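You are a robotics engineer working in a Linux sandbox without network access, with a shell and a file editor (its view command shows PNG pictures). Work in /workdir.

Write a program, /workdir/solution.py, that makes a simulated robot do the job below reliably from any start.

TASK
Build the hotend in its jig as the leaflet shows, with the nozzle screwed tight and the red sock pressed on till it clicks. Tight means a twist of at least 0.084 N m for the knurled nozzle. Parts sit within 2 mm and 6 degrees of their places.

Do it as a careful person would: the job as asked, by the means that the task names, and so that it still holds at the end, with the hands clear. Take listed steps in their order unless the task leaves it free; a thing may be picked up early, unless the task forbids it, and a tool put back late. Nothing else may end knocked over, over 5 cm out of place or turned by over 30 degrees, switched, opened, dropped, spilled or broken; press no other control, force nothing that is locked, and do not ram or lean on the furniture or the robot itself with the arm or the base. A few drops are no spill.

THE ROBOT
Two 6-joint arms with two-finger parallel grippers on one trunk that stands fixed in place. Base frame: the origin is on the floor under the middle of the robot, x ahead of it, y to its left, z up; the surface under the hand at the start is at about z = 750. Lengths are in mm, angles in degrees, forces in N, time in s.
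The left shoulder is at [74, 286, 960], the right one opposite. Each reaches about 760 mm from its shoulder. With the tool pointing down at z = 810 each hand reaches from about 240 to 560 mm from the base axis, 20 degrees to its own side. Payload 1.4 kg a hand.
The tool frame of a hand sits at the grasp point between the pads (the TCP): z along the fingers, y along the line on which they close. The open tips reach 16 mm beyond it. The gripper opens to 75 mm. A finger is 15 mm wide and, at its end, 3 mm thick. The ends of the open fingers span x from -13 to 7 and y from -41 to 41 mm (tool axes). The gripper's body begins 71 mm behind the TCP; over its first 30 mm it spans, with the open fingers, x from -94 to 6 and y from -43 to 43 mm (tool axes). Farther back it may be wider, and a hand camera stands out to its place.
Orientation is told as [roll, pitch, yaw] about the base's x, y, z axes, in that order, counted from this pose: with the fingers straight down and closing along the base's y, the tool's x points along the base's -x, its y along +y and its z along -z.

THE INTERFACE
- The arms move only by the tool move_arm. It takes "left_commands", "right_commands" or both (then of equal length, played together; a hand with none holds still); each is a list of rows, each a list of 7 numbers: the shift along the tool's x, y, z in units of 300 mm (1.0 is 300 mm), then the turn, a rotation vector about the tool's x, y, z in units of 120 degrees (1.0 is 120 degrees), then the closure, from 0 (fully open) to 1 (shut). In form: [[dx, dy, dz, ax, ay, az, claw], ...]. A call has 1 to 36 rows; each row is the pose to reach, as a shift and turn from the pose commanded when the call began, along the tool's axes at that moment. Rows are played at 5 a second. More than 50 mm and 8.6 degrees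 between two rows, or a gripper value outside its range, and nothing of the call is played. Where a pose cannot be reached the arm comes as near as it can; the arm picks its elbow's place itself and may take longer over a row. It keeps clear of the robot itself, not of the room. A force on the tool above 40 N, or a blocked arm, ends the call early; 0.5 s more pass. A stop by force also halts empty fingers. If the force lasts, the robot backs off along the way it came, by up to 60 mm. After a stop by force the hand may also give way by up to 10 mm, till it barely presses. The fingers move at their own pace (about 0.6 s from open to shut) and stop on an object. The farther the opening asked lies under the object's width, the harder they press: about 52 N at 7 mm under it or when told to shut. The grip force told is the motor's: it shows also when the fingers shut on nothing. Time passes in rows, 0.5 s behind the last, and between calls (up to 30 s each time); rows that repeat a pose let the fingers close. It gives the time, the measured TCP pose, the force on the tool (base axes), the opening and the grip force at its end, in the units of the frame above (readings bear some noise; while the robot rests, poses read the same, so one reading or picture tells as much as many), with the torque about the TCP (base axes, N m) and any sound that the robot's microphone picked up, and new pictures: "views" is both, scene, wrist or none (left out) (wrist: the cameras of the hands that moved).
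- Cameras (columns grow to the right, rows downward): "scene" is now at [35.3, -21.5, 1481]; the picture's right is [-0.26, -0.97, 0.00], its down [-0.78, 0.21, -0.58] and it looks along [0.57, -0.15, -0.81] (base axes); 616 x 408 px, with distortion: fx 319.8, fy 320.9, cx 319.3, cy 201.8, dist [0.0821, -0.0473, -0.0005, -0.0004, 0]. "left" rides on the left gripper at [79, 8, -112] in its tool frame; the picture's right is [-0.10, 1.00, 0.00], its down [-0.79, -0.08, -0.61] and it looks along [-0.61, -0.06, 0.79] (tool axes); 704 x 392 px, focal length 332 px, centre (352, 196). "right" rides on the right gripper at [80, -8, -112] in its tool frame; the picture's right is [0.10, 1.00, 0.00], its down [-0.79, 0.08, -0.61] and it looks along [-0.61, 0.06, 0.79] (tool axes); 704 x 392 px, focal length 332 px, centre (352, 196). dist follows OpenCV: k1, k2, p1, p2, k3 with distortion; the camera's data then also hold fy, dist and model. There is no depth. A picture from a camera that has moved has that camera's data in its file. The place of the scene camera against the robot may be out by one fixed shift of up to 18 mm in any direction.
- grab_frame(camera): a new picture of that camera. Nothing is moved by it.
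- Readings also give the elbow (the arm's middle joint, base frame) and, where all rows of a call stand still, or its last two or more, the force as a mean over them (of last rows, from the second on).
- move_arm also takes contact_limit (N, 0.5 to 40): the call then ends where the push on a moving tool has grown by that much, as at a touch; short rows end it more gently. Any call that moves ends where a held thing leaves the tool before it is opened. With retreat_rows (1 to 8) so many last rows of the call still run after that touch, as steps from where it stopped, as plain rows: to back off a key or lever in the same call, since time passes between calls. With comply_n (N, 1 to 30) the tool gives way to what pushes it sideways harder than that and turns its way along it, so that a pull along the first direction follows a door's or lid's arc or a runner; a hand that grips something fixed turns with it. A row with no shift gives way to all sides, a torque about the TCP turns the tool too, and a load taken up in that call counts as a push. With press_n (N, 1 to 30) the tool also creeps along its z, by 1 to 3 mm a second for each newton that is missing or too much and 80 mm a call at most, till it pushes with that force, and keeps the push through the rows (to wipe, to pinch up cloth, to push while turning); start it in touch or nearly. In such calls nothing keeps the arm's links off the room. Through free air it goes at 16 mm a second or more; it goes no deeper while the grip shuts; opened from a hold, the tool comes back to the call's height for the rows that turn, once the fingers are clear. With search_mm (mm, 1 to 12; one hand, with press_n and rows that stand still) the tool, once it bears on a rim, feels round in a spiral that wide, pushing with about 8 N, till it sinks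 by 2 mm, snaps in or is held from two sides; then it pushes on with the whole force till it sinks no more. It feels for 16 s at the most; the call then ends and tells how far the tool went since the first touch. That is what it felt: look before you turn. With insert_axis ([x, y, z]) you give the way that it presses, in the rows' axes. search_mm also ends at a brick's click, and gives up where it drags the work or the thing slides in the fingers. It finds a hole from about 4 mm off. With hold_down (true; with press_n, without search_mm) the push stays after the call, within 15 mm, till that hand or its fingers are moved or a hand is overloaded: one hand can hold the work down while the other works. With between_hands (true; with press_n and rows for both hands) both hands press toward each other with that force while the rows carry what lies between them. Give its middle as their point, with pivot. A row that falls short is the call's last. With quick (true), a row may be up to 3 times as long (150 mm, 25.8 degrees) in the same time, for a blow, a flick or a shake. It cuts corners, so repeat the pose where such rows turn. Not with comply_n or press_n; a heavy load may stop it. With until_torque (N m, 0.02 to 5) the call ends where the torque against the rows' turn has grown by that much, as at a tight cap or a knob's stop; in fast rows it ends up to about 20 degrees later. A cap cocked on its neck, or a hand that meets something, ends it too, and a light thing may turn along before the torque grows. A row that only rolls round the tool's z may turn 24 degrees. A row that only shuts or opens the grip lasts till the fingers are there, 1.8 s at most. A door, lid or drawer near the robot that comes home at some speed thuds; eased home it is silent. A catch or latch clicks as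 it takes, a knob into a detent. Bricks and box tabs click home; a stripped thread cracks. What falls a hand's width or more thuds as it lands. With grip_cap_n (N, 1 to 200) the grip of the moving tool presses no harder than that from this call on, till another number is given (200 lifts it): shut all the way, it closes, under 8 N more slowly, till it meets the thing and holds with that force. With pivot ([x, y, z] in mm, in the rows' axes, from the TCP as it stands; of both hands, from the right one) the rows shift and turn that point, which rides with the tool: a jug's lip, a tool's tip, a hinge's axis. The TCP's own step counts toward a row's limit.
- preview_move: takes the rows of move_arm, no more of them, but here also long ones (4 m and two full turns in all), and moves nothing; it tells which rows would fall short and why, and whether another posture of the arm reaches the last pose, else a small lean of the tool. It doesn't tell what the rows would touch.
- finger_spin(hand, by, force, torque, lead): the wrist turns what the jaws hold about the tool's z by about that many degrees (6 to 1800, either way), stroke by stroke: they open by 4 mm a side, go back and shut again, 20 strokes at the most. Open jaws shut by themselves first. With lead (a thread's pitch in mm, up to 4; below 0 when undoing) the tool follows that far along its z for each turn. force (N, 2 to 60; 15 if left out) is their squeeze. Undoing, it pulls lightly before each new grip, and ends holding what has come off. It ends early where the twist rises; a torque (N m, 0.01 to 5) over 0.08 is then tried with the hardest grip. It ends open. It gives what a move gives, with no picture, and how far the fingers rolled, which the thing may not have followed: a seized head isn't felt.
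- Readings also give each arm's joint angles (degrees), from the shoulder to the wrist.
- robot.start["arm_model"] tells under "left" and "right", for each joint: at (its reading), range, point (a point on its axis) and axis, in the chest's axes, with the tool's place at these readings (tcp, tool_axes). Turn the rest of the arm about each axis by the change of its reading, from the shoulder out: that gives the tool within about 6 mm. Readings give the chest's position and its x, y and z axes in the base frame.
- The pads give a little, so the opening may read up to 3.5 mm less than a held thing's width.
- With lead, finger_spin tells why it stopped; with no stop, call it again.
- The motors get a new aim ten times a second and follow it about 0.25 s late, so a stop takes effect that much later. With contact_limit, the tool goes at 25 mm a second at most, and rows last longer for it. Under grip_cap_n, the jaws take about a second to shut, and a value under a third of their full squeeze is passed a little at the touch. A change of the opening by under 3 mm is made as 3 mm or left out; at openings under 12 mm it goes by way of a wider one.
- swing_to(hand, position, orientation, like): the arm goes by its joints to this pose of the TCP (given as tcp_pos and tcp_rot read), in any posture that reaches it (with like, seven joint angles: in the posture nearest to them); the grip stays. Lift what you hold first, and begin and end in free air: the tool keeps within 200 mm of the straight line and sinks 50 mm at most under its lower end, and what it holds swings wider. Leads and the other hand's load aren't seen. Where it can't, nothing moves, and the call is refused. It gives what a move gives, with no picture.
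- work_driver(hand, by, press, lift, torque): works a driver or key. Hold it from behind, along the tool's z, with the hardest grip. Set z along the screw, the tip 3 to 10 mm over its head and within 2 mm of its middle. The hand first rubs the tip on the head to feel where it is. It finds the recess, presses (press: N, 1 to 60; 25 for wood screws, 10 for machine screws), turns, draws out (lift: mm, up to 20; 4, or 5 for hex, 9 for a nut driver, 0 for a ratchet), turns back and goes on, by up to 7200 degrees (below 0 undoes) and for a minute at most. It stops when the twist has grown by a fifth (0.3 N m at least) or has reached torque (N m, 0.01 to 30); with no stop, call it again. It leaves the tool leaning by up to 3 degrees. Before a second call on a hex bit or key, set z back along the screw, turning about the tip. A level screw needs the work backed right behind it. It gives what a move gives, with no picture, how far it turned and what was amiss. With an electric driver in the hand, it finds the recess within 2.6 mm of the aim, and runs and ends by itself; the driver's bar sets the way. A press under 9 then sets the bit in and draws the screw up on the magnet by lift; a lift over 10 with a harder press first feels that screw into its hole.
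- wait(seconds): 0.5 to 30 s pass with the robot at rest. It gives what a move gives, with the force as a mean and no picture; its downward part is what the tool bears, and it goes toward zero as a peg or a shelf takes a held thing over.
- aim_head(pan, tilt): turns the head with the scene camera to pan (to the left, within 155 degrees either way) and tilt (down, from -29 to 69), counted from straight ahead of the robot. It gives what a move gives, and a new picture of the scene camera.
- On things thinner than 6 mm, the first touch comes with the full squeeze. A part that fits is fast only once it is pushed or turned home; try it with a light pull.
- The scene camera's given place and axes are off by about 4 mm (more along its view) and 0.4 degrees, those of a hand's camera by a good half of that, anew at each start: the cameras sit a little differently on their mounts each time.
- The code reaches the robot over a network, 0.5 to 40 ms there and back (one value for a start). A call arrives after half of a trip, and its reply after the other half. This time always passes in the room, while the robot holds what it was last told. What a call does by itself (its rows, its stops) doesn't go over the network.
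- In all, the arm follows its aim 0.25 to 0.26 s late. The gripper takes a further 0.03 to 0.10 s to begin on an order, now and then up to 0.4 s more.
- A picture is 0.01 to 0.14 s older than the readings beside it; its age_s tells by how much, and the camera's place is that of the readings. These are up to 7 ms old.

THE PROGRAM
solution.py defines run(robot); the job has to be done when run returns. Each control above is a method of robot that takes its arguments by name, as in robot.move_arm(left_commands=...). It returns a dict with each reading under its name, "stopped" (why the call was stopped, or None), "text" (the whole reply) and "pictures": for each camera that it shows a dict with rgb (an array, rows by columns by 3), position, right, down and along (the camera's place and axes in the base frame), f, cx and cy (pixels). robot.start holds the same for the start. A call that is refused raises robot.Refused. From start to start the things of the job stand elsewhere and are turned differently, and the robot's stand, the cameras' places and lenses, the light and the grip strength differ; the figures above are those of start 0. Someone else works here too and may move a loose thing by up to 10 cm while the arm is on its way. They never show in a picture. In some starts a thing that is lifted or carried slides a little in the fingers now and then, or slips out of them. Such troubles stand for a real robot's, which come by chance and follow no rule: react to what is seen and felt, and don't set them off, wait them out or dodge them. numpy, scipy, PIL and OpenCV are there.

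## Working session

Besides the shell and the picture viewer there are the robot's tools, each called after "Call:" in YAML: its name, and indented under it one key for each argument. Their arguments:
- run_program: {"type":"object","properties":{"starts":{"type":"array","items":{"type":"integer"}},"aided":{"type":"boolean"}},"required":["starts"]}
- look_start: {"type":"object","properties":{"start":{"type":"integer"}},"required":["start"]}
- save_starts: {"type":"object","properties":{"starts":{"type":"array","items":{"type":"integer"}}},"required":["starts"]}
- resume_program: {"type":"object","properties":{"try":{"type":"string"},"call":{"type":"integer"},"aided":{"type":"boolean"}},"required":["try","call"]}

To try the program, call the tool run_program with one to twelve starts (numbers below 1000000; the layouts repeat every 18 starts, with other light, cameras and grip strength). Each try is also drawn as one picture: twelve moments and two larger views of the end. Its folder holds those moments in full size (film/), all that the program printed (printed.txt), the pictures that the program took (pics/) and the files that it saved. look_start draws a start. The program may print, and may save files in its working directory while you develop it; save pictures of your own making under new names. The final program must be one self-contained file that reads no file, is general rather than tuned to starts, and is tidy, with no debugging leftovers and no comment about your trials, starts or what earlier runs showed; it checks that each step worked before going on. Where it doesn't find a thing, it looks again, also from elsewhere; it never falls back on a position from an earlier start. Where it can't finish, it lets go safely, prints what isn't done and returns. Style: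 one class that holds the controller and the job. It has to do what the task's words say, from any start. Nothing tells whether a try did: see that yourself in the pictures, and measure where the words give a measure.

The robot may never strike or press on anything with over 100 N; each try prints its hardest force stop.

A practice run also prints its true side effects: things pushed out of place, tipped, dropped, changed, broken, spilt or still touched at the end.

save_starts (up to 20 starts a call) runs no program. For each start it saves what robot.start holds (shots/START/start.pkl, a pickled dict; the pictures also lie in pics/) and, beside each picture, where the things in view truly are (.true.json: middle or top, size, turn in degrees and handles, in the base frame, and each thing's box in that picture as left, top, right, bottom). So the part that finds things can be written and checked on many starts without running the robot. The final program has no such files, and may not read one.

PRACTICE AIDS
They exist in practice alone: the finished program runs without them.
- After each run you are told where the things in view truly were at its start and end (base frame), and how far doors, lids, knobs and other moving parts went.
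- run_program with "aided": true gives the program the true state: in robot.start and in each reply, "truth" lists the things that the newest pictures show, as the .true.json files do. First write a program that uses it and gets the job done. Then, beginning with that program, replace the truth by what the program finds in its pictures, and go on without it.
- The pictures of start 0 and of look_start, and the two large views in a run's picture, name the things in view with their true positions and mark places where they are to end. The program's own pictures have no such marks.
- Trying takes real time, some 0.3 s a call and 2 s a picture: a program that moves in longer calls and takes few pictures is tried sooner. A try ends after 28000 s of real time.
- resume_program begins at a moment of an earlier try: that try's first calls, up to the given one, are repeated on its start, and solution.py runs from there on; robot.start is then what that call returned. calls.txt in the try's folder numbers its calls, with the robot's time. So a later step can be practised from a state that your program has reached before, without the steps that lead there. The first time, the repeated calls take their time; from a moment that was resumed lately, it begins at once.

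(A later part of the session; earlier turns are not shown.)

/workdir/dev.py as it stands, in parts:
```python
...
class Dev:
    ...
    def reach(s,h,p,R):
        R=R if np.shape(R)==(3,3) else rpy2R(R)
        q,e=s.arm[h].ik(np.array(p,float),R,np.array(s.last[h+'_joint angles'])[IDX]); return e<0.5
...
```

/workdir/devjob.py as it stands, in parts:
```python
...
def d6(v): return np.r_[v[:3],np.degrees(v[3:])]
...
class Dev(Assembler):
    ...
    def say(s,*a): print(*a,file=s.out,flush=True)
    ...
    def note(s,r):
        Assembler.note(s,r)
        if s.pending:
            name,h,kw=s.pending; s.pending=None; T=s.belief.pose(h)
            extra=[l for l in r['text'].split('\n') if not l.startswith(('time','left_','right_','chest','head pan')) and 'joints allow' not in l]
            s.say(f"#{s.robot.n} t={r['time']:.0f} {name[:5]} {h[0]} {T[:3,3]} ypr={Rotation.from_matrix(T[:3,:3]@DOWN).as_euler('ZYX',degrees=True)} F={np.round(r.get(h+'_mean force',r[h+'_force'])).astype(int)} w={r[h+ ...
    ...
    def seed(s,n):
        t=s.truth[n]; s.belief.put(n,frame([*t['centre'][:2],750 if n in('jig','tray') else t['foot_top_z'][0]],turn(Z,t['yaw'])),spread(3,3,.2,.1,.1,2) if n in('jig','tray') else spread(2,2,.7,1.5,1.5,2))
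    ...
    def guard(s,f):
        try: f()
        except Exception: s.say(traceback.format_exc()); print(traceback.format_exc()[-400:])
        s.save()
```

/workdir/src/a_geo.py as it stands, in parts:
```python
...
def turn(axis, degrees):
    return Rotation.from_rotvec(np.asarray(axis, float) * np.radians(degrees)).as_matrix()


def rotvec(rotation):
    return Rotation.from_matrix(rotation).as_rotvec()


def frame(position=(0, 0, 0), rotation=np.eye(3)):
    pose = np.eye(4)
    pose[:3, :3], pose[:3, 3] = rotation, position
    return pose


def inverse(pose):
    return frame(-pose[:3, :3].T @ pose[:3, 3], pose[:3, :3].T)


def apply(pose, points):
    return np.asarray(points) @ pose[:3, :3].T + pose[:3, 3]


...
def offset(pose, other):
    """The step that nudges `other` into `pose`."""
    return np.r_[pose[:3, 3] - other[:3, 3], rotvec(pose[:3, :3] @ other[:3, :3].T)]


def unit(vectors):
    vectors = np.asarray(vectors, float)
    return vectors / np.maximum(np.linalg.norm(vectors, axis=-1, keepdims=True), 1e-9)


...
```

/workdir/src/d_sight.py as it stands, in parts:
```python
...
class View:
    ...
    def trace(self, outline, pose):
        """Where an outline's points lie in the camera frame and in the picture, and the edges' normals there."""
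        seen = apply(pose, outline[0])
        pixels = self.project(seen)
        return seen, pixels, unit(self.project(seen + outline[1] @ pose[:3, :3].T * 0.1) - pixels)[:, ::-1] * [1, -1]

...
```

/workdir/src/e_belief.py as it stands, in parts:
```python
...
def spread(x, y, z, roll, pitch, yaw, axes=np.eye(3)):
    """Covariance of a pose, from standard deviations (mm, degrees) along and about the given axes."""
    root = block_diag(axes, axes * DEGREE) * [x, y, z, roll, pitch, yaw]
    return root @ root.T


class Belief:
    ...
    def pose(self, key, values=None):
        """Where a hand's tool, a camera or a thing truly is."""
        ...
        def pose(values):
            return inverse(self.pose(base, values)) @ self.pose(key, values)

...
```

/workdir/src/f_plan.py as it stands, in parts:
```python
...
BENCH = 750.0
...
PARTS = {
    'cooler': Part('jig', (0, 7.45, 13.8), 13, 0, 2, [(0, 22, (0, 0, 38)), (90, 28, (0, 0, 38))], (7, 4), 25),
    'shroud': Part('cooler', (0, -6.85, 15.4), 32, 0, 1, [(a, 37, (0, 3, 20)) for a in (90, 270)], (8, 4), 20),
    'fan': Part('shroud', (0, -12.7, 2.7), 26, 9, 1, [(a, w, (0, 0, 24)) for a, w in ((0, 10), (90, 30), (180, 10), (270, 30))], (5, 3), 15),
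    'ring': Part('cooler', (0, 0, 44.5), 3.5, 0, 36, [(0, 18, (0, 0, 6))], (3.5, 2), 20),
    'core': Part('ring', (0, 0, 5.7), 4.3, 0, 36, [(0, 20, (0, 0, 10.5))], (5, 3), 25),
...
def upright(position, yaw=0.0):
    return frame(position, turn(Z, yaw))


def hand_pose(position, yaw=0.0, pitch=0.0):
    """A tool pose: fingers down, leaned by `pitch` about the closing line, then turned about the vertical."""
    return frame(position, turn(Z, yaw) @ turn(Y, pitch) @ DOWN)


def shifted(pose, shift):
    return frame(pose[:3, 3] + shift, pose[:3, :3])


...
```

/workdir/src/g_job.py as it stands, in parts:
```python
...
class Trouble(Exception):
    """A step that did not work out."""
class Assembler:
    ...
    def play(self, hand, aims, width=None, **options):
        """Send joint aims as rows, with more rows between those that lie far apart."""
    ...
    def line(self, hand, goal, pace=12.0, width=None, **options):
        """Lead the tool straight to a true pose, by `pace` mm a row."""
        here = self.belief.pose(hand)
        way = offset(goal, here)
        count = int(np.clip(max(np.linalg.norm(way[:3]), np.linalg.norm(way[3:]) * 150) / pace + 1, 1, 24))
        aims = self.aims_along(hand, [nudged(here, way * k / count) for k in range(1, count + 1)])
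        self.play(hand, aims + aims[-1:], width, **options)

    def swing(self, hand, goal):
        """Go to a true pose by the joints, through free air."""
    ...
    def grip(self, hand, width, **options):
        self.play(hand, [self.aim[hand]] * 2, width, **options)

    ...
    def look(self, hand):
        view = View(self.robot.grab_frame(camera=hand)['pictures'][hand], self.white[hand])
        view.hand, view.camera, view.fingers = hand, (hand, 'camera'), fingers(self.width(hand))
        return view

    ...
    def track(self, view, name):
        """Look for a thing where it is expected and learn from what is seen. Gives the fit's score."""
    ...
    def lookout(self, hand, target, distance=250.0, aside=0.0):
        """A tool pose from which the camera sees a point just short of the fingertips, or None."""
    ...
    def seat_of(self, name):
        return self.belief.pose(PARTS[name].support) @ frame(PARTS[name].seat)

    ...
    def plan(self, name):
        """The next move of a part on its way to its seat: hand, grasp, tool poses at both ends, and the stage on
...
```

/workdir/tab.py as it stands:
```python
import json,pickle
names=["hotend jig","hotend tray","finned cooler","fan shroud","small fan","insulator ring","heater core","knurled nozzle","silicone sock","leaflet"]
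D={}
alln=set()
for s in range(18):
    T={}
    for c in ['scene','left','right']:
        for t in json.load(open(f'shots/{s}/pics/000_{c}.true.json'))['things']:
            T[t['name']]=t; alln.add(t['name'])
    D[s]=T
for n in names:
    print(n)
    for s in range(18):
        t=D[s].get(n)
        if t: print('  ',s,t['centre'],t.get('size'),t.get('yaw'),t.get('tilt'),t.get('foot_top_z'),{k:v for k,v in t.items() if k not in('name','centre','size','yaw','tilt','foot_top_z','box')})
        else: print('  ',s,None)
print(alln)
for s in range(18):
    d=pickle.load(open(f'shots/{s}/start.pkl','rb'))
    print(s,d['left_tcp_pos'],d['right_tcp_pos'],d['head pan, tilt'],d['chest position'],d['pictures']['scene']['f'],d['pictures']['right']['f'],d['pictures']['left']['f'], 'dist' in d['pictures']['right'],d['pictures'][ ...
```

```bash
cd /workdir; cat src/g_job.py devjob.py dv.py solution.py
```

```text
from f_plan import *

class Trouble(Exception):
    """A step that did not work out."""


class Assembler:
    def __init__(self, robot):
        self.robot, start = robot, robot.start
        self.stands = {hand: frame(np.array(start['arm_model'][hand]['point'][0]) * [1, 1, 0] + start['chest position'])
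                       for hand in SIDES}
        self.belief = Belief(self.stands)
        self.note(start)
        self.aim = dict(self.belief.joints)
        self.claw = dict.fromkeys(SIDES, 0.0)
        self.white, self.looks = {}, dict.fromkeys(SIDES, 0)
        for hand in SIDES:
            picture = start['pictures'][hand]
            axes = Rotation.from_matrix(np.array([picture[axis] for axis in ('right', 'down', 'along')]).T).as_matrix()
            mount = inverse(self.reading(hand)) @ frame(picture['position'], axes)
            self.belief.put((hand, 'camera'), mount, spread(2, 2, 2, 0.25, 0.25, 0.25), hand)
            self.white[hand] = np.median(picture['rgb'][20:120].reshape(-1, 3), 0)

    # ---- Moving ----

    def reading(self, hand):
        turned = Rotation.from_euler('xyz', self.reply[hand + '_tcp_rot'], degrees=True).as_matrix()
        return frame(self.reply[hand + '_tcp_pos'], turned @ DOWN)

    def note(self, reply):
        self.reply = reply
        for hand in SIDES:
            self.belief.arm_read(hand, solve(hand, inverse(self.stands[hand]) @ self.reading(hand)))

    def width(self, hand):
        return self.reply[hand + '_width']

    def play(self, hand, aims, width=None, **options):
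        """Send joint aims as rows, with more rows between those that lie far apart."""
        if width is not None:
            self.claw[hand] = float(np.clip(1 - width / OPENING, 0, 1))
        path = [self.aim[hand]]
        for aim in aims:
            step = offset(links(hand, aim)[0], links(hand, path[-1])[0])
            count = int(max(np.linalg.norm(step[:3]) / 30, np.linalg.norm(step[3:]) / (6.5 * DEGREE))) + 1
            path += list(np.linspace(path[-1], aim, count + 1)[1:])
        start = inverse(links(hand, path[0])[0])
        steps = [start @ links(hand, aim)[0] for aim in path[1:]]
        rows = [[*map(float, np.r_[step[:3, 3] / 300, np.degrees(rotvec(step[:3, :3])) / 120]), self.claw[hand]] for step in steps]
        self.note(self.robot.move_arm(**{hand + '_commands': rows}, views='none', **options))
        self.aim[hand] = self.belief.joints[hand] if self.reply['stopped'] else path[-1]

    def aims_along(self, hand, poses):
        """Joint aims that lead the tool through true poses, each joint led by its lag and slack."""
        joints, slack, aim = self.belief.joints[hand], self.belief.slack[hand], self.aim[hand]
        place, aims = joints + slack, []
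        for pose in poses:
            wanted = self.belief.joints_for(hand, pose)
            way = wanted - place
            moves = np.abs(way) > 0.07 * DEGREE
            led = np.where(way > 0, np.maximum(wanted + SLACK + LAG_UP, aim + 0.7 * way),
                           np.minimum(wanted - SLACK - LAG_DOWN, aim + 0.7 * way))
            aim = np.clip(np.where(moves, led, aim), *JOINT_RANGE)
            place = np.where(moves, wanted, place)
            aims.append(aim)
        return aims

    def line(self, hand, goal, pace=12.0, width=None, **options):
        """Lead the tool straight to a true pose, by `pace` mm a row."""
        here = self.belief.pose(hand)
        way = offset(goal, here)
        count = int(np.clip(max(np.linalg.norm(way[:3]), np.linalg.norm(way[3:]) * 150) / pace + 1, 1, 24))
        aims = self.aims_along(hand, [nudged(here, way * k / count) for k in range(1, count + 1)])
        self.play(hand, aims + aims[-1:], width, **options)

    def swing(self, hand, goal):
        """Go to a true pose by the joints, through free air."""
        aim = np.clip(self.belief.joints_for(hand, goal), *JOINT_RANGE)
        pose = self.stands[hand] @ links(hand, aim)[0]
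        turned = Rotation.from_matrix(pose[:3, :3] @ DOWN).as_euler('xyz', degrees=True)
        self.note(self.robot.swing_to(hand=hand, position=pose[:3, 3].tolist(), orientation=turned.tolist(),
                                      like=np.insert(np.degrees(aim), 2, 0).tolist()))
        self.aim[hand] = aim

    def grip(self, hand, width, **options):
        self.play(hand, [self.aim[hand]] * 2, width, **options)

    # ---- Seeing ----

    def look(self, hand):
        view = View(self.robot.grab_frame(camera=hand)['pictures'][hand], self.white[hand])
        view.hand, view.camera, view.fingers = hand, (hand, 'camera'), fingers(self.width(hand))
        return view

    def hiders(self, view, name):
        """The shapes, with their poses against the camera, that may hide a thing."""
        camera = inverse(self.belief.pose(view.camera))
        known = [(SHAPES[other], other) for other in SHAPES if other != name and other in self.belief.values]
        return [(shape, camera @ self.belief.pose(key)) for shape, key in [(view.fingers, view.hand), *known]]

    def track(self, view, name):
        """Look for a thing where it is expected and learn from what is seen. Gives the fit's score."""
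        expected, _, covariance = self.belief.relative(name, view.camera)
        shape, others = (view.fingers, []) if name in SIDES else (SHAPES[name], self.hiders(view, name))
        score, measured, evidence, share = match(view, shape, expected, covariance, others)
        if score > (0.2 if name in SIDES else 0.3):
            self.belief.learn(name, view.camera, measured, evidence)
        return score

    def lookout(self, hand, target, distance=250.0, aside=0.0):
        """A tool pose from which the camera sees a point just short of the fingertips, or None."""
        outward = np.asarray(target) - self.stands[hand][:3, 3]
        for pitch in range(-15, -46, -5):
            pose = hand_pose(target, np.degrees(np.arctan2(outward[1], outward[0])) + aside, pitch)
            pose = pose @ frame(-self.belief.values[hand, 'camera'][:3, 3] - turn(Y, -24) @ Z * distance)
            if leeway(self.belief.joints_for(hand, pose)) > 3:
                return pose
        return None

    # ---- Planning ----

    def terrain(self, *without):
        return Terrain({name: self.belief.pose(name) for name in SHAPES if name in self.belief.values}, without)

    def costs(self, terrain, hand, poses, widths):
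        """The price of each tool pose, counting the reach to it and to a hover above it."""
        joints = self.belief.joints_for(hand, poses)
        hover = poses + np.outer([0, 0, 30, 0], [0, 0, 0, 1])
        room = np.minimum(leeway(joints), leeway(self.belief.joints_for(hand, hover)) + 1)
        costs, usable = np.full(len(poses), np.inf), (room > 1.5) & (poses[:, 2, 2] < -0.25)
        if usable.any():
            lean = np.degrees(np.arctan2(poses[usable, 2, 0], -poses[usable, 2, 2]))
            costs[usable] = (terrain.cost(hand, poses[usable], joints[usable], widths[usable]) + 5 / room[usable]
                             + ((lean + 10) / 40) ** 2 + (poses[usable, 2, 1] / 0.2) ** 2)
        return costs

    def options(self, terrain, name, grasps, pose, hands=SIDES):
        """For each hand and grasp, the lowest price of holding a part at a pose, and the tool pose that has it."""
        ways = np.array([pose @ upright(0 * Z, yaw) for yaw in np.arange(PARTS[name].ways) * 360 / PARTS[name].ways])
        poses = ways[None] @ np.array([grasp.pose for grasp in grasps])[:, None]
        widths = np.repeat([grasp.width + grasp.gap for grasp in grasps], len(ways))
        costs = np.array([self.costs(terrain, hand, poses.reshape(-1, 4, 4), widths).reshape(poses.shape[:2]) for hand in hands])
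        return costs.min(2), poses[np.arange(len(grasps)), costs.argmin(2)]

    def seat_of(self, name):
        return self.belief.pose(PARTS[name].support) @ frame(PARTS[name].seat)

    def stages(self, name, terrain):
        """Poses on the free bench before the tray in which a part can be put down, to be taken anew."""
        spots = lattice(np.arange(290, min(terrain.back - 170, 370), 30), np.arange(-120, 121, 40), [BENCH])
        ring = circle(1, 0)[None] * np.array([0, 15, 30, 45])[:, None, None]
        spots = np.array([spot for spot in spots if terrain.above(spot + ring, 3).min() > -1])
        spots = [spots[np.linalg.norm(spots[:, :2] - [330, y], axis=1).argmin()] for y in (-50, 50)]
        if name == 'nozzle':
            lying = frame(Z * 6.3, turn(Y, 82.5)) @ frame(-Z * 32)
            return [upright(spot, yaw) @ lying for spot in spots for yaw in range(0, 360, 20)]
        return [upright(spot, yaw) for spot in spots for yaw in range(0, max(360 // PARTS[name].ways, 15), 15)]

    def plan(self, name):
        """The next move of a part on its way to its seat: hand, grasp, tool poses at both ends, and the stage on
        which it is put down (None for the seat)."""
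        grasps, terrain = grasps_of(name), self.terrain(name)
        own = np.array([grasp.cost for grasp in grasps]) + 3
        start, takes = self.options(terrain, name, grasps, self.belief.pose(name))
        places = [shifted(self.seat_of(name), Z * PARTS[name].short)]
        costs, puts = self.options(terrain, name, grasps, places[0])
        costs, puts, rest = costs[None], puts[None], np.zeros(1)
        if (start + own + costs).min() > 7:
            places += self.stages(name, terrain)
            costs, puts = (np.array(each) for each in zip(*[self.options(terrain, name, grasps, place) for place in places]))
            hops = np.array([(costs + own + each).min((1, 2)) for each in costs])
            rest = np.r_[0, (hops + np.r_[0, hops[1:, 0]]).min(1)[1:]]
        total = start + own + costs + rest[:, None, None]
        place, side, k = np.unravel_index(total.argmin(), total.shape)
        if not total.min() < 40:
            raise Trouble(f'no grasp of the {name} is in reach')
        self.total = total.min(), start[side, k], costs[place, side, k], rest[place]
        return list(SIDES)[side], grasps[k], takes[side, k], puts[place, side, k], places[place] if place else None
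"dev subclass: logging, truth"
import sys; sys.path.insert(0,'/workdir/src')
from g_job import *
import pickle,copy,time,traceback
np.set_printoptions(precision=1,suppress=True,linewidth=200)
NAMES={'hotend jig':'jig','hotend tray':'tray','finned cooler':'cooler','fan shroud':'shroud','small fan':'fan','insulator ring':'ring','heater core':'core','knurled nozzle':'nozzle','silicone sock':'sock'}
def d6(v): return np.r_[v[:3],np.degrees(v[3:])]
class Spy:
    def __init__(s,robot,job):
        s.r,s.job,s.n=robot,job,0; s.start=robot.start; s.Refused=robot.Refused
    def __getattr__(s,name):
        def call(**kw):
            s.n+=1; r=getattr(s.r,name)(**kw); s.job.called(name,kw,r); return r
        return call
class Dev(Assembler):
    def __init__(s,robot):
        s.out=open('log.txt','w'); s.looks_log=[]; s.truth={}; s.t0=time.time(); s.pending=None
        s.take(robot.start); Assembler.__init__(s,Spy(robot,s))
    def say(s,*a): print(*a,file=s.out,flush=True)
    def take(s,r):
        for t in r.get('truth',[]):
            if t['name'] in NAMES: s.truth[NAMES[t['name']]]=t
    def called(s,name,kw,r):
        s.take(r); s.lastr=r
        hand=kw.get('hand') or ('left' if 'left_commands' in kw else 'right' if 'right_commands' in kw else None)
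        if hand and 'time' in r: s.pending=(name,hand,{k:v for k,v in kw.items() if k not in('hand','views','position','orientation','like') and 'commands' not in k})
    def note(s,r):
        Assembler.note(s,r)
        if s.pending:
            name,h,kw=s.pending; s.pending=None; T=s.belief.pose(h)
            extra=[l for l in r['text'].split('\n') if not l.startswith(('time','left_','right_','chest','head pan')) and 'joints allow' not in l]
            s.say(f"#{s.robot.n} t={r['time']:.0f} {name[:5]} {h[0]} {T[:3,3]} ypr={Rotation.from_matrix(T[:3,:3]@DOWN).as_euler('ZYX',degrees=True)} F={np.round(r.get(h+'_mean force',r[h+'_force'])).astype(int)} w={r[h+'_width']} g={r[h+'_finger_force']:.0f}",kw or '',r['stopped'] or '',*extra)
    def look(s,hand):
        v=Assembler.look(s,hand); v.n=s.robot.n; p={k:x for k,x in s.lastr['pictures'][hand].items() if k!='rgb'}
        s.looks_log.append(dict(n=v.n,hand=hand,pic=p,white=s.white[hand],width=s.width(hand),belief=copy.deepcopy(s.belief),truth=dict(s.truth),seen=[NAMES.get(t['name']) for t in s.lastr.get('truth',[])],fits=[]))
        return v
    def track(s,view,name,*a,**k):
        before=s.belief.pose(name); sc=Assembler.track(s,view,name,*a,**k); T=s.belief.pose(name)
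        if sc:
            s.looks_log[-1]['fits'].append((name,sc,s.belief.relative(name,view.camera)[0]))
            t=s.truth.get(name); c=apply(T,Z*SHAPES[name].corners[:,2].max()/2) if t else 0
            if name not in SIDES: s.say(f'   #{view.n} {name} {sc:.2f} moved {d6(offset(T,before))}',f"vs truth {c-t['centre']} yaw {np.degrees(np.arctan2(T[1,0],T[0,0])):.1f}/{t['yaw']} tilt {np.degrees(np.arccos(min(1,T[2,2]))):.1f}/{t['tilt']}" if t else '')
        return sc
    def seed(s,n):
        t=s.truth[n]; s.belief.put(n,frame([*t['centre'][:2],750 if n in('jig','tray') else t['foot_top_z'][0]],turn(Z,t['yaw'])),spread(3,3,.2,.1,.1,2) if n in('jig','tray') else spread(2,2,.7,1.5,1.5,2))
    def save(s):
        pickle.dump(s.looks_log,open('looks.pkl','wb')); print('calls',s.robot.n,'looks',len(s.looks_log),'real %.0f cpu %.0f'%(time.time()-s.t0,time.process_time()))
    def guard(s,f):
        try: f()
        except Exception: s.say(traceback.format_exc()); print(traceback.format_exc()[-400:])
        s.save()
"dev helpers"
import sys; sys.path.insert(0,'/workdir/src')
from e_belief import *; from sheet import load,sheet,get
import pickle,time
np.set_printoptions(precision=2,suppress=True,linewidth=200)
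NAMES={'hotend jig':'jig','hotend tray':'tray','finned cooler':'cooler','fan shroud':'shroud','small fan':'fan','insulator ring':'ring','heater core':'core','knurled nozzle':'nozzle','silicone sock':'sock'}
def toolpose(r,h): return frame(r[h+'_tcp_pos'],Rotation.from_euler('xyz',r[h+'_tcp_rot'],degrees=True).as_matrix()@DOWN)
def campose(p): return frame(p['position'],Rotation.from_matrix(np.array([p['right'],p['down'],p['along']]).T).as_matrix())
def d6(v): return np.r_[v[:3],np.degrees(v[3:])]
def draw(view,items,z=3,pad=12,others=(),gamma=0.8,text=''):
    U=[view.trace(view.outline(sh,T,[o for o in items if o[0] is not sh]+list(others),500),T)[1] for sh,T in items]
    A=np.concatenate(U)
    if not len(A): A=np.array([[300,150],[400,250]])
    lo=np.maximum(A.min(0)-pad,0).astype(int); hi=(A.max(0)+pad).astype(int)
    if z>20: z=min(6,z/(hi-lo).max())
    im=cv2.resize((255*(view.rgb[lo[1]:hi[1],lo[0]:hi[0],::-1]/255.)**gamma).astype(np.uint8),None,fx=z,fy=z,interpolation=cv2.INTER_CUBIC)
    for u,c in zip(U,[(0,255,255),(255,0,255),(0,255,0),(255,255,0),(0,128,255)]*3):
        for p in (u-lo+0.5)*z-0.5: cv2.circle(im,(int(p[0]*8),int(p[1]*8)),5,c,-1,cv2.LINE_AA,3)
    im=np.ascontiguousarray(im[::-1,::-1]); cv2.putText(im,text,(2,12),0,0.45,(0,0,255),1,cv2.LINE_AA)
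    return im
import glob
def looks(run,s):
    d=glob.glob(f'/workdir/runs/{int(run):03d}_start{s}')[0]; L=pickle.load(open(d+'/looks.pkl','rb'))
    F=sorted([f for f in glob.glob(d+'/pics/*.png') if '/000_' not in f and 'scene' not in f],key=lambda f:int(f.split('/')[-1].split('_')[0]))
    for l,f in zip(L[::-1],F[::-1]): l['file']=f
    return L
def view(l):
    v=View({**l['pic'],'rgb':cv2.imread(l['file'])[:,:,::-1]},l['white']); v.hand=l['hand']; v.camera=(v.hand,'camera'); v.fingers=fingers(l['width']); return v
def raw(l,z=1,crop=None):
    im=cv2.imread(l['file'])[::-1,::-1]
    if crop: im=im[crop[1]:crop[3],crop[0]:crop[2]]
    im=cv2.resize(np.ascontiguousarray(im),None,fx=z,fy=z,interpolation=cv2.INTER_CUBIC if z>1 else cv2.INTER_AREA); cv2.putText(im,str(l['n']),(3,14),0,0.5,(0,255,255),1); return im
import sys; sys.path.insert(0,'/workdir')
from devjob import *
def run(robot):
    j=Dev(robot)
    def main():
        for h in SIDES: j.look(h)
        for h in SIDES: j.swing(h,hand_pose([300,-SIDES[h]*300,950]))
        for h,spots in(('right',[('jig',[0,0,20],0),('tray',[120,0,0],0),('tray',[0,0,0],-15)]),('left',[('tray',[-20,0,0],15),('tray',[-130,0,0],0),('tray',[-190,0,0],0)])):
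            for k,(n,p,a) in enumerate(spots):
                if n not in j.truth: continue
                t=j.truth[n]; P=apply(upright([*t['centre'][:2],755],t['yaw']),p); T=j.lookout(h,P,250,a)
                if T is None: continue
                j.swing(h,T); j.grip(h,[0,30,0][k]); v=j.look(h); j.track(v,h)
                for n in('jig','tray'):
                    if n in j.truth and n not in j.belief.values: j.seed(n)
                    if n in j.truth: j.track(v,n)
            j.swing(h,hand_pose([300,-SIDES[h]*300,950]))
        if abs(j.truth['jig']['centre'][1]+140)<2:
            j.swing('right',hand_pose([330,-260,900],8))
            for P,yaw,pitch in(([400,20,1050],-100,-52),([220,20,1000],-65,-52)):
                j.swing('left',hand_pose(P,yaw,pitch)); j.grip('left',0); j.look('left'); j.grip('left',75); j.look('left')
            j.swing('right',hand_pose([330,-260,900],98)); j.look('left')
            j.swing('left',hand_pose([400,20,1050],-100,-52)); j.look('left')
    j.guard(main)
```

View /workdir/start0/pics/000_scene.png

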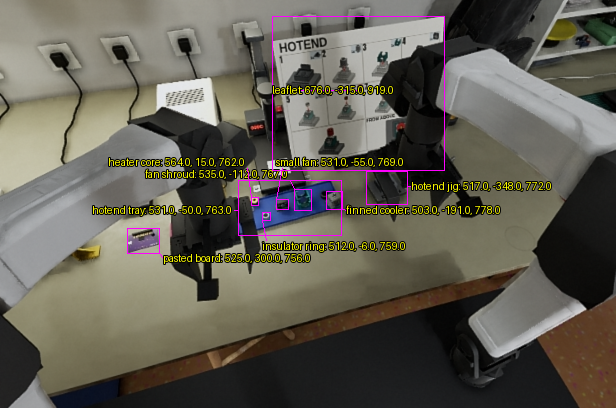

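```bash
cd /workdir; cat >> src/g_job.py <<'EOF'

    # ---- Handling ----

    def raised(self, hand, pose, height):
        """A pose lifted by so much and, where that is high, drawn back a little to stay in reach."""
        inward = unit((self.stands[hand] - pose)[:3, 3] * [1, 1, 0])
        return shifted(pose, Z * height + inward * 0.35 * max(height - 30, 0))

    def rise(self, hand):
        here = self.belief.pose(hand)
        if here[2, 3] < FLIGHT - 10:
            self.line(hand, self.raised(hand, here, FLIGHT - here[2, 3]), 25)

    def park(self, hand):
        rest = hand_pose([240, -SIDES[hand] * 420, 960], -SIDES[hand] * 33)
        if np.linalg.norm(offset(rest, self.belief.pose(hand))[:3]) > 40:
            self.rise(hand)
            self.swing(hand, rest)

    def travel(self, hand, goal, width=None):
        """Bring the tool to a pose, passing over all that stands on the bench, with the other arm out of the way."""
        self.park(OTHER[hand])
        self.rise(hand)
        self.swing(hand, self.raised(hand, goal, max(FLIGHT - goal[2, 3], 0)))
        self.line(hand, goal, 20, width)

    def settle(self, hand, goal, tolerance=0.5, tries=3, pace=8.0):
        """Lead the tool to a pose, and make up for what it falls short."""
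        for _ in range(tries):
            self.line(hand, goal, pace)
            if np.linalg.norm(offset(goal, self.belief.pose(hand))[:3] * [1, 1, 0.6]) < tolerance:
                break

    def watch(self, hand, *names):
        view = self.look(hand)
        return [self.track(view, name) for name in (hand, *names)][1:]

    def pick(self, name, hand, grasp, take):
        hold = inverse(self.belief.pose(name)) @ take
        self.travel(hand, self.raised(hand, take, 55), grasp.width + grasp.gap)
        self.watch(hand, 'tray', name)
        self.settle(hand, shifted(self.belief.pose(name) @ hold, Z * 18), 1.0, 2)
        self.watch(hand, name)
        self.settle(hand, self.belief.pose(name) @ hold, 0.8)
        self.grip(hand, 0, grip_cap_n=PARTS[name].squeeze)
        reached = inverse(self.belief.pose(name) @ hold) @ self.belief.pose(hand)
        slip = frame(reached[:3, 3] * [1, 0, 1], turn(Y, np.degrees(rotvec(reached[:3, :3])[1])))
        self.belief.put(name, inverse(hold @ slip), spread(1.2, 0.3, 1.2, 0.7, 2.5, 0.7), hand)
        self.line(hand, shifted(self.belief.pose(hand), Z * 30), 6)
        self.watch(hand, name)

    def tool_for(self, name, hand, place, near):
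        """The tool pose that has the held part at a place, the way round that comes nearest to a given pose."""
        ways = PARTS[name].ways
        poses = [place @ upright(0 * Z, yaw) @ inverse(self.belief.values[name]) for yaw in np.arange(ways) * 360 / ways]
        return max(poses, key=lambda pose: np.trace(pose[:3, :3].T @ near[:3, :3]))
EOF
python3 - <<'EOF'
s=open('/workdir/src/g_job.py').read()
s=s.replace("class Trouble(Exception):","FLIGHT = BENCH + 130\nOTHER = {'left': 'right', 'right': 'left'}\n\n\nclass Trouble(Exception):")
open('/workdir/src/g_job.py','w').write(s)
s=open('/workdir/devjob.py').read()
s+='''    def seed_all(s):
        for h in SIDES: s.look(h)
        for h in SIDES: s.park(h)
        for h,spots in(('left',[('tray',[-110,0,0],0),('tray',[0,0,0],15)]),('right',[('tray',[100,0,0],0),('jig',[0,0,20],0)])):
            for k,(n,p,a) in enumerate(spots):
                if n not in s.truth: continue
                t=s.truth[n]; P=apply(upright([*t['centre'][:2],755],t['yaw']),p); T=s.lookout(h,P,230,a)
                if T is None: continue
                s.travel(h,T,[0,30][k]); v=s.look(h); s.track(v,h)
                for n in SHAPES:
                    if n in s.truth and n not in s.belief.values and s.truth[n]['tilt']<5: s.seed(n)
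                for n in SHAPES:
                    if n in s.belief.values: s.track(v,n)
    def err(s,name):
        seat=s.seat_of(name); e=d6(offset(inverse(seat)@s.belief.pose(name),np.eye(4))); s.say('      ERR',name,e); return e
'''
open('/workdir/devjob.py','w').write(s)
EOF
cat > solution.py <<'EOF'
import sys; sys.path.insert(0,'/workdir')
from devjob import *
def run(robot):
    j=Dev(robot)
    def main():
        j.seed_all()
        for name in ('cooler',):
            hand,grasp,take,put,stage=j.plan(name); j.say('PLAN',name,hand,j.total,grasp.width,grasp.gap)
            j.pick(name,hand,grasp,take)
            P=PARTS[name]
            at=lambda h: j.tool_for(name,hand,shifted(j.seat_of(name),Z*h),put)
            j.travel(hand,at(P.entry+35)); j.watch(hand,name,'jig')
            for h in (10,5):
                j.settle(hand,at(P.entry+h)); j.err(name); j.watch(hand,name,'jig'); j.err(name)
            j.settle(hand,at(6)); j.err(name); j.watch(hand,name,'jig'); j.err(name)
            j.line(hand,at(-2),3); j.err(name); j.watch(hand,name,'jig'); j.err(name)
            ax=j.belief.pose(hand)[:3,:3].T@-Z
            j.play(hand,[j.aim[hand]]*3,press_n=8,search_mm=3,insert_axis=ax.tolist()); j.err(name); j.watch(hand,name,'jig'); j.err(name)
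            j.play(hand,[j.aim[hand]]*2); j.err(name)
            j.grip(hand,grasp.width+10); j.watch(hand,name,'jig'); j.rise(hand); j.look(hand)
    j.guard(main)
EOF
python3 tab.py | cut -c1-170 | head -8
```

```text
hotend jig
   0 [517.0, -348.0, 772.0] [90.0, 70.0, 45.0] -83.0 0 [750.0, 795.0] {}
   1 [511.0, -311.0, 772.0] [90.0, 70.0, 45.0] -22.0 0 [750.0, 795.0] {}
   2 [445.0, -193.0, 772.0] [90.0, 70.0, 45.0] 167.0 0 [750.0, 795.0] {}
   3 [486.0, -222.0, 772.0] [90.0, 70.0, 45.0] 26.0 0 [750.0, 795.0] {}
   4 [526.0, -277.0, 772.0] [90.0, 70.0, 45.0] -102.0 0 [750.0, 795.0] {}
   5 [438.0, -274.0, 772.0] [90.0, 70.0, 45.0] 163.0 0 [750.0, 795.0] {}
   6 [381.0, -174.0, 772.0] [90.0, 70.0, 45.0] -120.0 0 [750.0, 795.0] {}
```

Call:
run_program:
  starts: [0,4]
  aided: true

```text
start 0: the program ran to its end; ended at 90 s after 58 calls; force stops 0; side effects: none; picture: runs/009_start0/film.png
truly, at the start (base frame, mm): hotend jig middle [517.0, -348.0, 772.0], turned -83.0 degrees; finned cooler middle [503.0, -191.0, 778.0], turned -74.0 degrees; fan shroud middle [535.0, -112.0, 767.0], turned -86.0 degrees; small fan middle [531.0, -55.0, 769.0], turned -86.0 degrees; insulator ring middle [512.0, -6.0, 759.0], turned -86.0 degrees; heater core middle [564.0, 15.0, 762.0], turned 80.0 degrees; knurled nozzle middle [506.0, 57.0, 776.0], turned -86.0 degrees; silicone sock middle [538.0, 87.0, 765.0], turned -86.0 degrees; battery cell middle [510.0, 190.0, 759.0], turned 0.0 degrees; hotend tray middle [531.0, -50.0, 763.0], turned -86.0 degrees; battery cell middle [520.0, 225.0, 759.0], turned 0.0 degrees; test fan middle [619.0, 140.0, 792.0], turned to 0.0 degrees (shut 0.0, open 360.0); leaflet middle [676.0, -315.0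, 919.0], turned -90.0 degrees; pasted board middle [525.0, 300.0, 756.0], turned -86.0 degrees
truly, at the end (base frame, mm): hotend jig middle [517.0, -348.0, 772.0], turned -83.0 degrees; finned cooler middle [525.0, -347.0, 790.0], turned -82.0 degrees; fan shroud middle [534.0, -112.0, 767.0], turned -87.0 degrees; small fan middle [530.0, -55.0, 769.0], turned -87.0 degrees; insulator ring middle [511.0, -6.0, 759.0], turned -87.0 degrees; heater core middle [564.0, 15.0, 762.0], turned 80.0 degrees; knurled nozzle middle [506.0, 57.0, 776.0], turned -87.0 degrees; silicone sock middle [538.0, 87.0, 765.0], turned -87.0 degrees; leaflet middle [676.0, -315.0, 919.0], turned -90.0 degrees; soldering iron cord middle [606.0, -478.0, 756.0]; soldering iron middle [625.0, -540.0, 789.0], turned -90.0 degrees; iron rest middle [600.0, -540.0, 774.0], turned -90.0 degrees; hotend tray middle [530.0, -50.0, 763.0], turned -87.0 degrees; rough bracket middle [520.0, 420.0, 771.0], turned -90.0 degrees; reflow hot plate start button middle [552.0, 475.0, 778.0], slid to -0.0 (shut 0.0, open 3.0); pasted board middle [525.0, 300.0, 756.0], turned -86.0 degrees
truly, parts that move: test fan turns from 0 (shut) to 360 (open) degrees: 0 at the start, 0 to 0 on the way, 0 at the end; reflow hot plate start button slides from 0 (shut) to 3 (open) mm: -0 at the start, -0 to -0 on the way, -0 at the end; cell charger test button slides from 0 (shut) to 3 (open) mm: -0 at the start, -0 to -0 on the way, -0 at the end; bench power supply output button slides from 0 (shut) to 3 (open) mm: -0 at the start, -0 to -0 on the way, -0 at the end; bench power supply volts dial turns from 0 (shut) to 180 (open) degrees: 0 at the start, 0 to 0 on the way, 0 at the end; bench power supply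 power switch turns from -7 (shut) to 7 (open) degrees: -7 at the start, -7 to -7 on the way, -7 at the end; insert press knob slides from 0 (shut) to 75 (open) mm: -0 at the start, -0 to -0 on the way, -0 at the end; heat insert press power switch turns from -7 (shut) to 7 (open) degrees: -7 at the start, -7 to -7 on the way, -7 at the end
calls 58 looks 17 real 230 cpu 28

start 4: the program ran to its end; ended at 87 s after 56 calls; force stops 0; side effects: none; picture: runs/009_start4/film.png
truly, at the start (base frame, mm): hotend jig middle [526.0, -277.0, 772.0], turned -102.0 degrees; finned cooler middle [558.0, -175.0, 778.0], turned 109.0 degrees; fan shroud middle [506.0, -131.0, 767.0], turned -179.0 degrees; small fan middle [529.0, -50.0, 769.0], turned -90.0 degrees; insulator ring middle [513.0, 0.0, 759.0], turned -90.0 degrees; heater core middle [471.0, 66.0, 758.0], turned 141.0 degrees; knurled nozzle middle [494.0, 108.0, 762.0], turned -7.0 degrees; silicone sock middle [550.0, 64.0, 765.0], turned 81.0 degrees; rough bracket middle [520.0, 420.0, 771.0], turned -90.0 degrees; reflow hot plate start button middle [552.0, 475.0, 778.0], slid to -0.0 (shut 0.0, open 3.0); hotend tray middle [529.0, -45.0, 763.0], turned -90.0 degrees; pasted board middle [525.0, 300.0, 756.0], turned -86.0 degrees; leaflet middle [676.0, -315.0, 919.0], turned -90.0 degrees; battery cell middle [520.0, 225.0, 759.0], turned 0.0 degrees; battery cell middle [510.0, 190.0, 759.0], turned 0.0 degrees; cell charger test button middle [630.0, 340.0, 775.0], slid to -0.0 (shut 0.0, open 3.0)
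truly, at the end (base frame, mm): hotend jig middle [526.0, -277.0, 772.0], turned -102.0 degrees; finned cooler middle [534.0, -279.0, 790.0], turned 78.0 degrees; fan shroud middle [506.0, -131.0, 767.0], turned -179.0 degrees; small fan middle [529.0, -50.0, 769.0], turned -90.0 degrees; insulator ring middle [513.0, 0.0, 759.0], turned -90.0 degrees; heater core middle [471.0, 66.0, 758.0], turned 141.0 degrees; knurled nozzle middle [494.0, 108.0, 762.0], turned -7.0 degrees; silicone sock middle [550.0, 64.0, 765.0], turned 81.0 degrees; leaflet middle [676.0, -315.0, 919.0], turned -90.0 degrees; hotend tray middle [529.0, -45.0, 763.0], turned -90.0 degrees; soldering iron cord middle [606.0, -478.0, 756.0]; fume extractor power switch middle [729.0, -330.0, 778.0], turned to -7.0 degrees (shut -7.0, open 7.0); soldering iron middle [625.0, -540.0, 789.0], turned -90.0 degrees; iron rest middle [600.0, -540.0, 774.0], turned -90.0 degrees; rough bracket middle [520.0, 420.0, 771.0], turned -90.0 degrees; reflow hot plate start button middle [552.0, 475.0, 778.0], slid to -0.0 (shut 0.0, open 3.0)
truly, parts that move: reflow hot plate start button slides from 0 (shut) to 3 (open) mm: -0 at the start, -0 to -0 on the way, -0 at the end; cell charger test button slides from 0 (shut) to 3 (open) mm: -0 at the start, -0 to -0 on the way, -0 at the end; insert press knob slides from 0 (shut) to 75 (open) mm: -0 at the start, -0 to -0 on the way, -0 at the end; test fan turns from 0 (shut) to 360 (open) degrees: 0 at the start, 0 to 0 on the way, 0 at the end; bench power supply output button slides from 0 (shut) to 3 (open) mm: -0 at the start, -0 to -0 on the way, -0 at the end; bench power supply volts dial turns from 0 (shut) to 180 (open) degrees: 0 at the start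, 0 to 0 on the way, 0 at the end; bench power supply power switch turns from -7 (shut) to 7 (open) degrees: -7 at the start, -7 to -7 on the way, -7 at the end; heat insert press power switch turns from -7 (shut) to 7 (open) degrees: -7 at the start, -7 to -7 on the way, -7 at the end
calls 56 looks 17 real 234 cpu 26
```

```bash
cd /workdir; cut -c1-260 runs/009_start0/log.txt | sed -n '/PLAN/,$p'; grep -c . runs/009_start0/log.txt; sed -n '1,/PLAN/p' runs/009_start0/log.txt | grep moved | cut -c1-150 | tail -14
```

```text
PLAN cooler right (np.float64(3.2462610143607344), np.float64(0.11914369139240505), np.float64(0.1271173229683294), np.float64(0.0)) 28 12
#21 t=33 move_ r [ 478.1 -336.7  878.6] ypr=[ -6.5 -15.3   0.3] F=[ 1  0 -2] w=30.0 g=0  
#22 t=34 swing r [ 489.8 -194.4  884.1] ypr=[ 15.  -16.4  -0.5] F=[-1  0  0] w=30.0 g=0  
#23 t=35 move_ r [ 489.  -194.1  854.4] ypr=[ 15.7 -15.6  -0.5] F=[0 1 1] w=40.0 g=0  
   #24 tray 0.51 moved [ 0.1 -0.  -0.  -0.  -0.  -0. ] vs truth [-0.3  1.1 -0.2] yaw -86.4/-86.0 tilt 0.1/0
   #24 cooler 0.74 moved [-0.  -0.1 -0.   0.   0.1  0. ] vs truth [-0.9 -0.6 -1.4] yaw -74.5/-74.0 tilt 0.6/0
#25 t=38 move_ r [ 496.6 -192.6  817.3] ypr=[ 15.6 -15.4  -0.3] F=[-2 -1  2] w=40.0 g=0  
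#26 t=38 move_ r [ 498.6 -192.9  817.7] ypr=[ 15.5 -15.8  -0.3] F=[-3 -1  1] w=40.0 g=0  
   #27 cooler 0.74 moved [0. 0. 0. 0. 0. 0.] vs truth [-0.9 -0.6 -1.4] yaw -74.5/-74.0 tilt 0.6/0
#28 t=41 move_ r [ 496.1 -193.3  798.4] ypr=[ 15.4 -15.1  -0.4] F=[2 0 1] w=40.0 g=0  
#29 t=42 move_ r [ 498.9 -192.   799.2] ypr=[ 15.8 -15.7  -0.3] F=[-2 -1  0] w=40.0 g=0  
#30 t=42 move_ r [ 496.5 -191.7  798. ] ypr=[ 15.8 -15.2  -0.2] F=[-4 -2  1] w=40.0 g=0  
#31 t=44 move_ r [ 495.6 -191.5  797.3] ypr=[ 15.5 -15.1  -0.1] F=[0 0 1] w=27.8 g=26 {'grip_cap_n': 25} 
#32 t=46 move_ r [ 494.9 -191.3  824.6] ypr=[ 15.5 -15.    0. ] F=[ 0  0 -3] w=27.8 g=26  
   #33 cooler 0.69 moved [-0.2  0.3  0.6 -0.3 -0.3 -0.2] vs truth [-1.5 -0.3  0.5] yaw -74.8/-75.0 tilt 0.6/1
#34 t=48 move_ r [ 485.4 -193.5  877.9] ypr=[ 15.5 -14.9   0. ] F=[-3 -1 -2] w=27.8 g=26  
#35 t=49 swing r [ 518.1 -354.9  880.9] ypr=[  7.1 -14.7  -0.2] F=[-9  0 -1] w=27.8 g=26  
#36 t=50 move_ r [ 518.5 -350.5  855.8] ypr=[  7.9 -14.3   0.6] F=[ 4 -1  1] w=27.8 g=26  
   #37 cooler 0.69 moved [-0.1  0.   0.2  0.1 -0.1 -0.1] vs truth [-2.  -3.   0.8] yaw -82.3/-83.0 tilt 0.3/1
   #37 jig 0.63 moved [-0.2  0.1  0.   0.  -0.   0.1] vs truth [ 0.7 -2.9  0.3] yaw -82.4/-83.0 tilt 0.1/0
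#38 t=53 move_ r [ 517.7 -350.9  830.6] ypr=[  7.9 -14.    0.5] F=[1 0 1] w=27.8 g=26  
#39 t=54 move_ r [ 517.4 -350.9  829.6] ypr=[  7.6 -13.9   0.4] F=[-1  0  1] w=27.8 g=27  
#40 t=55 move_ r [ 519.8 -350.3  830.1] ypr=[  8.  -14.6   0.4] F=[-4  1  0] w=27.8 g=26  
      ERR cooler [-1.   0.6 22.2  0.2  0.   0.2]
   #41 cooler 0.71 moved [-0.1  0.   0.1  0.   0.  -0. ] vs truth [-2.6 -3.9  0.1] yaw -82.2/-82.0 tilt 0.2/1
   #41 jig 0.69 moved [-0.2  0.   0.   0.  -0.   0. ] vs truth [ 0.5 -2.9  0.4] yaw -82.4/-83.0 tilt 0.1/0
      ERR cooler [-1.3  1.2 22.3  0.3  0.1  0.1]
#42 t=57 move_ r [ 518.9 -351.6  825.4] ypr=[  7.9 -14.4   0.2] F=[0 0 1] w=27.8 g=26  
#43 t=58 move_ r [ 518.4 -350.9  825.7] ypr=[  7.8 -14.3   0.6] F=[-6  1  0] w=27.8 g=26  
#44 t=59 move_ r [ 519.8 -352.7  825.6] ypr=[  7.7 -14.4   0.1] F=[3 1 0] w=27.8 g=26  
      ERR cooler [ 1.6  0.2 17.7 -0.  -0.2 -0.2]
   #45 cooler 0.71 moved [-0.1  0.   0.1  0.   0.  -0. ] vs truth [-1.8 -4.5 -0.3] yaw -82.6/-83.0 tilt 0.1/1
   #45 jig 0.70 moved [-0. -0. -0. -0. -0. -0.] vs truth [ 0.5 -2.9  0.3] yaw -82.4/-83.0 tilt 0.1/0
      ERR cooler [ 0.8  0.1 17.7 -0.1 -0.  -0.2]
#46 t=61 move_ r [ 517.8 -350.8  814.6] ypr=[  8.  -14.2   0.4] F=[ 0 -2  1] w=27.8 g=26  
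#47 t=62 move_ r [ 518.2 -350.3  813.2] ypr=[  7.7 -14.1   0.4] F=[-5  0  0] w=27.8 g=26  
#48 t=63 move_ r [ 517.9 -351.5  812.9] ypr=[  7.8 -14.1   0.3] F=[-5  1  0] w=27.8 g=26  
      ERR cooler [ 0.  -1.7  5.1 -0.3  0.  -0.1]
   #49 cooler 0.70 moved [-0. -0.  0. -0.  0. -0.] vs truth [-1.8 -3.2 -0. ] yaw -82.5/-83.0 tilt 0.3/1
   #49 jig 0.70 moved [-0.1  0.   0.   0.  -0.  -0. ] vs truth [ 0.4 -2.9  0.4] yaw -82.4/-83.0 tilt 0.1/0
      ERR cooler [ 0.1 -1.2  5.2 -0.3  0.  -0.2]
#50 t=65 move_ r [ 518.5 -351.7  809.6] ypr=[  7.9 -14.1   0.3] F=[2 0 5] w=27.8 g=26  
      ERR cooler [ 0.3 -1.1  1.8 -0.4  0.   0.1]
   #51 cooler 0.71 moved [-0. -0.  0.  0.  0. -0.] vs truth [-1.2 -3.4 -0.3] yaw -82.4/-82.0 tilt 0.3/1
   #51 jig 0.68 moved [-0.  0.  0.  0. -0. -0.] vs truth [ 0.4 -2.9  0.4] yaw -82.4/-83.0 tilt 0.1/0
      ERR cooler [ 0.5 -1.1  1.9 -0.4 -0.   0. ]
#52 t=84 move_ r [ 518.1 -351.6  808. ] ypr=[  8.  -14.8   0.2] F=[-3  0 10] w=27.8 g=26 {'press_n': 8, 'search_mm': 3, 'insert_axis': [0.24342839673299446, -0.004790104992478518, 0.9699070422252668]}  the right tool went since the first touch: [-0.2, 0.0, -0.
      ERR cooler [ 0.2 -1.   0.2  0.4 -0.1  0.1]
   #53 cooler 0.73 moved [-0.  0.  0.  0. -0.  0.] vs truth [-1.4 -3.2 -1.9] yaw -82.3/-82.0 tilt 0.4/0
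   #53 jig 0.64 moved [-0. -0. -0. -0. -0.  0.] vs truth [ 0.4 -2.9  0.3] yaw -82.4/-83.0 tilt 0.1/0
      ERR cooler [ 0.5 -0.5  1.1  0.5 -0.2  0. ]
#54 t=86 move_ r [ 518.5 -351.8  808.8] ypr=[  8.  -14.9   0.1] F=[-2  0 10] w=27.8 g=27  
      ERR cooler [ 0.5 -0.5  1.1  0.5 -0.2  0. ]
#55 t=87 move_ r [ 518.5 -351.8  810.7] ypr=[  8.  -14.9   0.1] F=[0 0 0] w=37.8 g=0  
   #56 cooler 0.64 moved [-0.  0. -0.  0.  0.  0.] vs truth [-0.9 -3.4  0.9] yaw -82.3/-82.0 tilt 0.5/0
   #56 jig 0.63 moved [ 0.1 -0.  -0.  -0.   0.   0. ] vs truth [ 0.4 -2.9  0.3] yaw -82.4/-83.0 tilt 0.1/0
#57 t=90 move_ r [ 502.  -349.7  861.6] ypr=[  7.9 -14.8   0.2] F=[ 2 -1 -2] w=37.8 g=0  
98
   #11 ring 0.81 moved [ 0.6 -0.8 -0.8 -0.2 -1.   0.1] vs truth [-0.4  0.4 -1. ] yaw -85.8/-86.0 tilt 1.2/0
   #11 nozzle 0.48 moved [ 0.3 -0.3 -0.4 -0.2 -0.3  0. ] vs truth [-1.7  0.4 -0.5] yaw -85.9/-86.0 tilt 0.9/0
   #11 sock 0.74 moved [ 0.1  0.2 -0.1  0.7 -0.2  0.1] vs truth [ 0.2  0.8 -0. ] yaw -85.9/-86.0 tilt 2.2/0
   #16 tray 0.51 moved [ 0.1  0.1 -0.  -0.   0.  -0. ] vs truth [-0.5  1.1 -0.1] yaw -86.4/-86.0 tilt 0.0/0
   #16 cooler 0.73 moved [ 0.2 -1.1 -0.5 -0.2  0.4 -0.2] vs truth [-1.4 -0.1 -1. ] yaw -74.5/-74.0 tilt 0.8/0
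   #16 shroud 0.66 moved [-0.4  0.5  0.3  0.2  0.1  0.1] vs truth [-0.7  0.1  0.6] yaw -86.2/-86.0 tilt 1.0/0
   #16 fan 0.57 moved [-0.   0.   0.1  0.  -0.1 -0.2] vs truth [-0.3  0.3 -0.5] yaw -85.4/-86.0 tilt 1.3/1
   #16 ring 0.80 moved [-0.4  0.2  0.5  0.2  0.2  0.1] vs truth [-0.7  0.9 -0.3] yaw -85.6/-86.0 tilt 1.0/0
   #16 nozzle 0.34 moved [ 0.   0.  -0.1  0.1  0.  -0. ] vs truth [-1.6  0.7 -0.5] yaw -85.9/-86.0 tilt 0.8/0
   #16 sock 0.55 moved [-0.5 -0.1  0.6 -0.1  0.1 -0. ] vs truth [-0.3  1.   0.7] yaw -86.0/-86.0 tilt 2.0/0
   #20 jig 0.63 moved [ 0.   0.3  0.  -0.   0.   0.4] vs truth [ 0.7 -3.8  0.3] yaw -82.4/-83.0 tilt 0.0/0
   #20 tray 0.52 moved [ 0.  -0.  -0.   0.   0.   0.1] vs truth [-0.3  1.2 -0.2] yaw -86.3/-86.0 tilt 0.1/0
   #20 cooler 0.72 moved [-0.1 -0.2 -0.2 -0.   0.1 -0.1] vs truth [-0.9 -0.5 -1.3] yaw -74.5/-74.0 tilt 0.7/0
   #20 shroud 0.61 moved [-0.2  0.1  0.1  0.1 -0.1 -0.1] vs truth [-0.6 -0.   0.5] yaw -86.2/-86.0 tilt 1.0/0
```

```bash
cd /workdir; grep -h "first touch" runs/009_start*/log.txt | sed 's/.*}//' ; grep ERR runs/009_start4/log.txt | tr '\n' ' ' | sed 's/ \+/ /g'
cat > solution.py <<'EOF'
import sys; sys.path.insert(0,'/workdir')
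from devjob import *
def run(robot):
    j=Dev(robot); D=[]
    def main():
        rng=np.random.default_rng(1); h='right'
        j.park('left'); j.swing(h,hand_pose([480,-230,880],5,-15)); q0=j.aim[h].copy()
        for k in range(260):
            scale=[.15,.3,.6,1,2][k//4%5]; n=[1,1,3,6][k%4]
            a0=j.aim[h].copy(); p0=j.belief.joints[h].copy()
            sg=np.where(np.abs(a0-q0)>3*DEGREE,-np.sign(a0-q0),np.where(rng.random(6)<.7,np.sign(a0-p0),-np.sign(a0-p0)))
            lag=np.where(sg>0,LAG_UP,-LAG_DOWN)
            a=p0+lag+sg*scale*DEGREE*rng.uniform(.3,1.5,6)
            j.play(h,list(np.linspace(a0,a,n+1)[1:])+[a]); p1=j.belief.joints[h].copy()
            if k%10==0: j.note(j.robot.wait(seconds=2))
            D.append((n,a0,p0,a,p1,j.belief.joints[h].copy()))
    j.guard(main); pickle.dump(D,open('fric.pkl','wb'))
EOF
```

```text
  the right tool went since the first touch: [-0.2, 0.0, -0.2]
  the right tool went since the first touch: [0.5, -0.1, -2.2]
 ERR cooler [ 0.1 -0.8 21. 0.2 0.4 179.9] ERR cooler [ 0.3 -1.3 20.6 -0.1 -0.5 -180. ] ERR cooler [ 0.1 -0.1 17.8 -0.1 0.1 180. ] ERR cooler [ -0. 0.6 17.9 0. 0.1 -180. ] ERR cooler [ 0.7 -0.3 5.3 -0.1 0.2 179.9] ERR cooler [ 0.4 -0.9 4.9 -0.1 0.3 180. ] ERR cooler [ 0.4 -1.3 -0.1 -0.1 0.4 180. ] ERR cooler [ 0.2 -0.4 0.3 0. 0.1 180. ] ERR cooler [ 1.9 4.3 -3.1 0.6 -11. 178.7] ERR cooler [ 0.1 6.4 -1.3 1.1 -11.7 178.8] ERR cooler [ -0.1 6.3 -1.2 1.1 -11.8 178.8] 
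```

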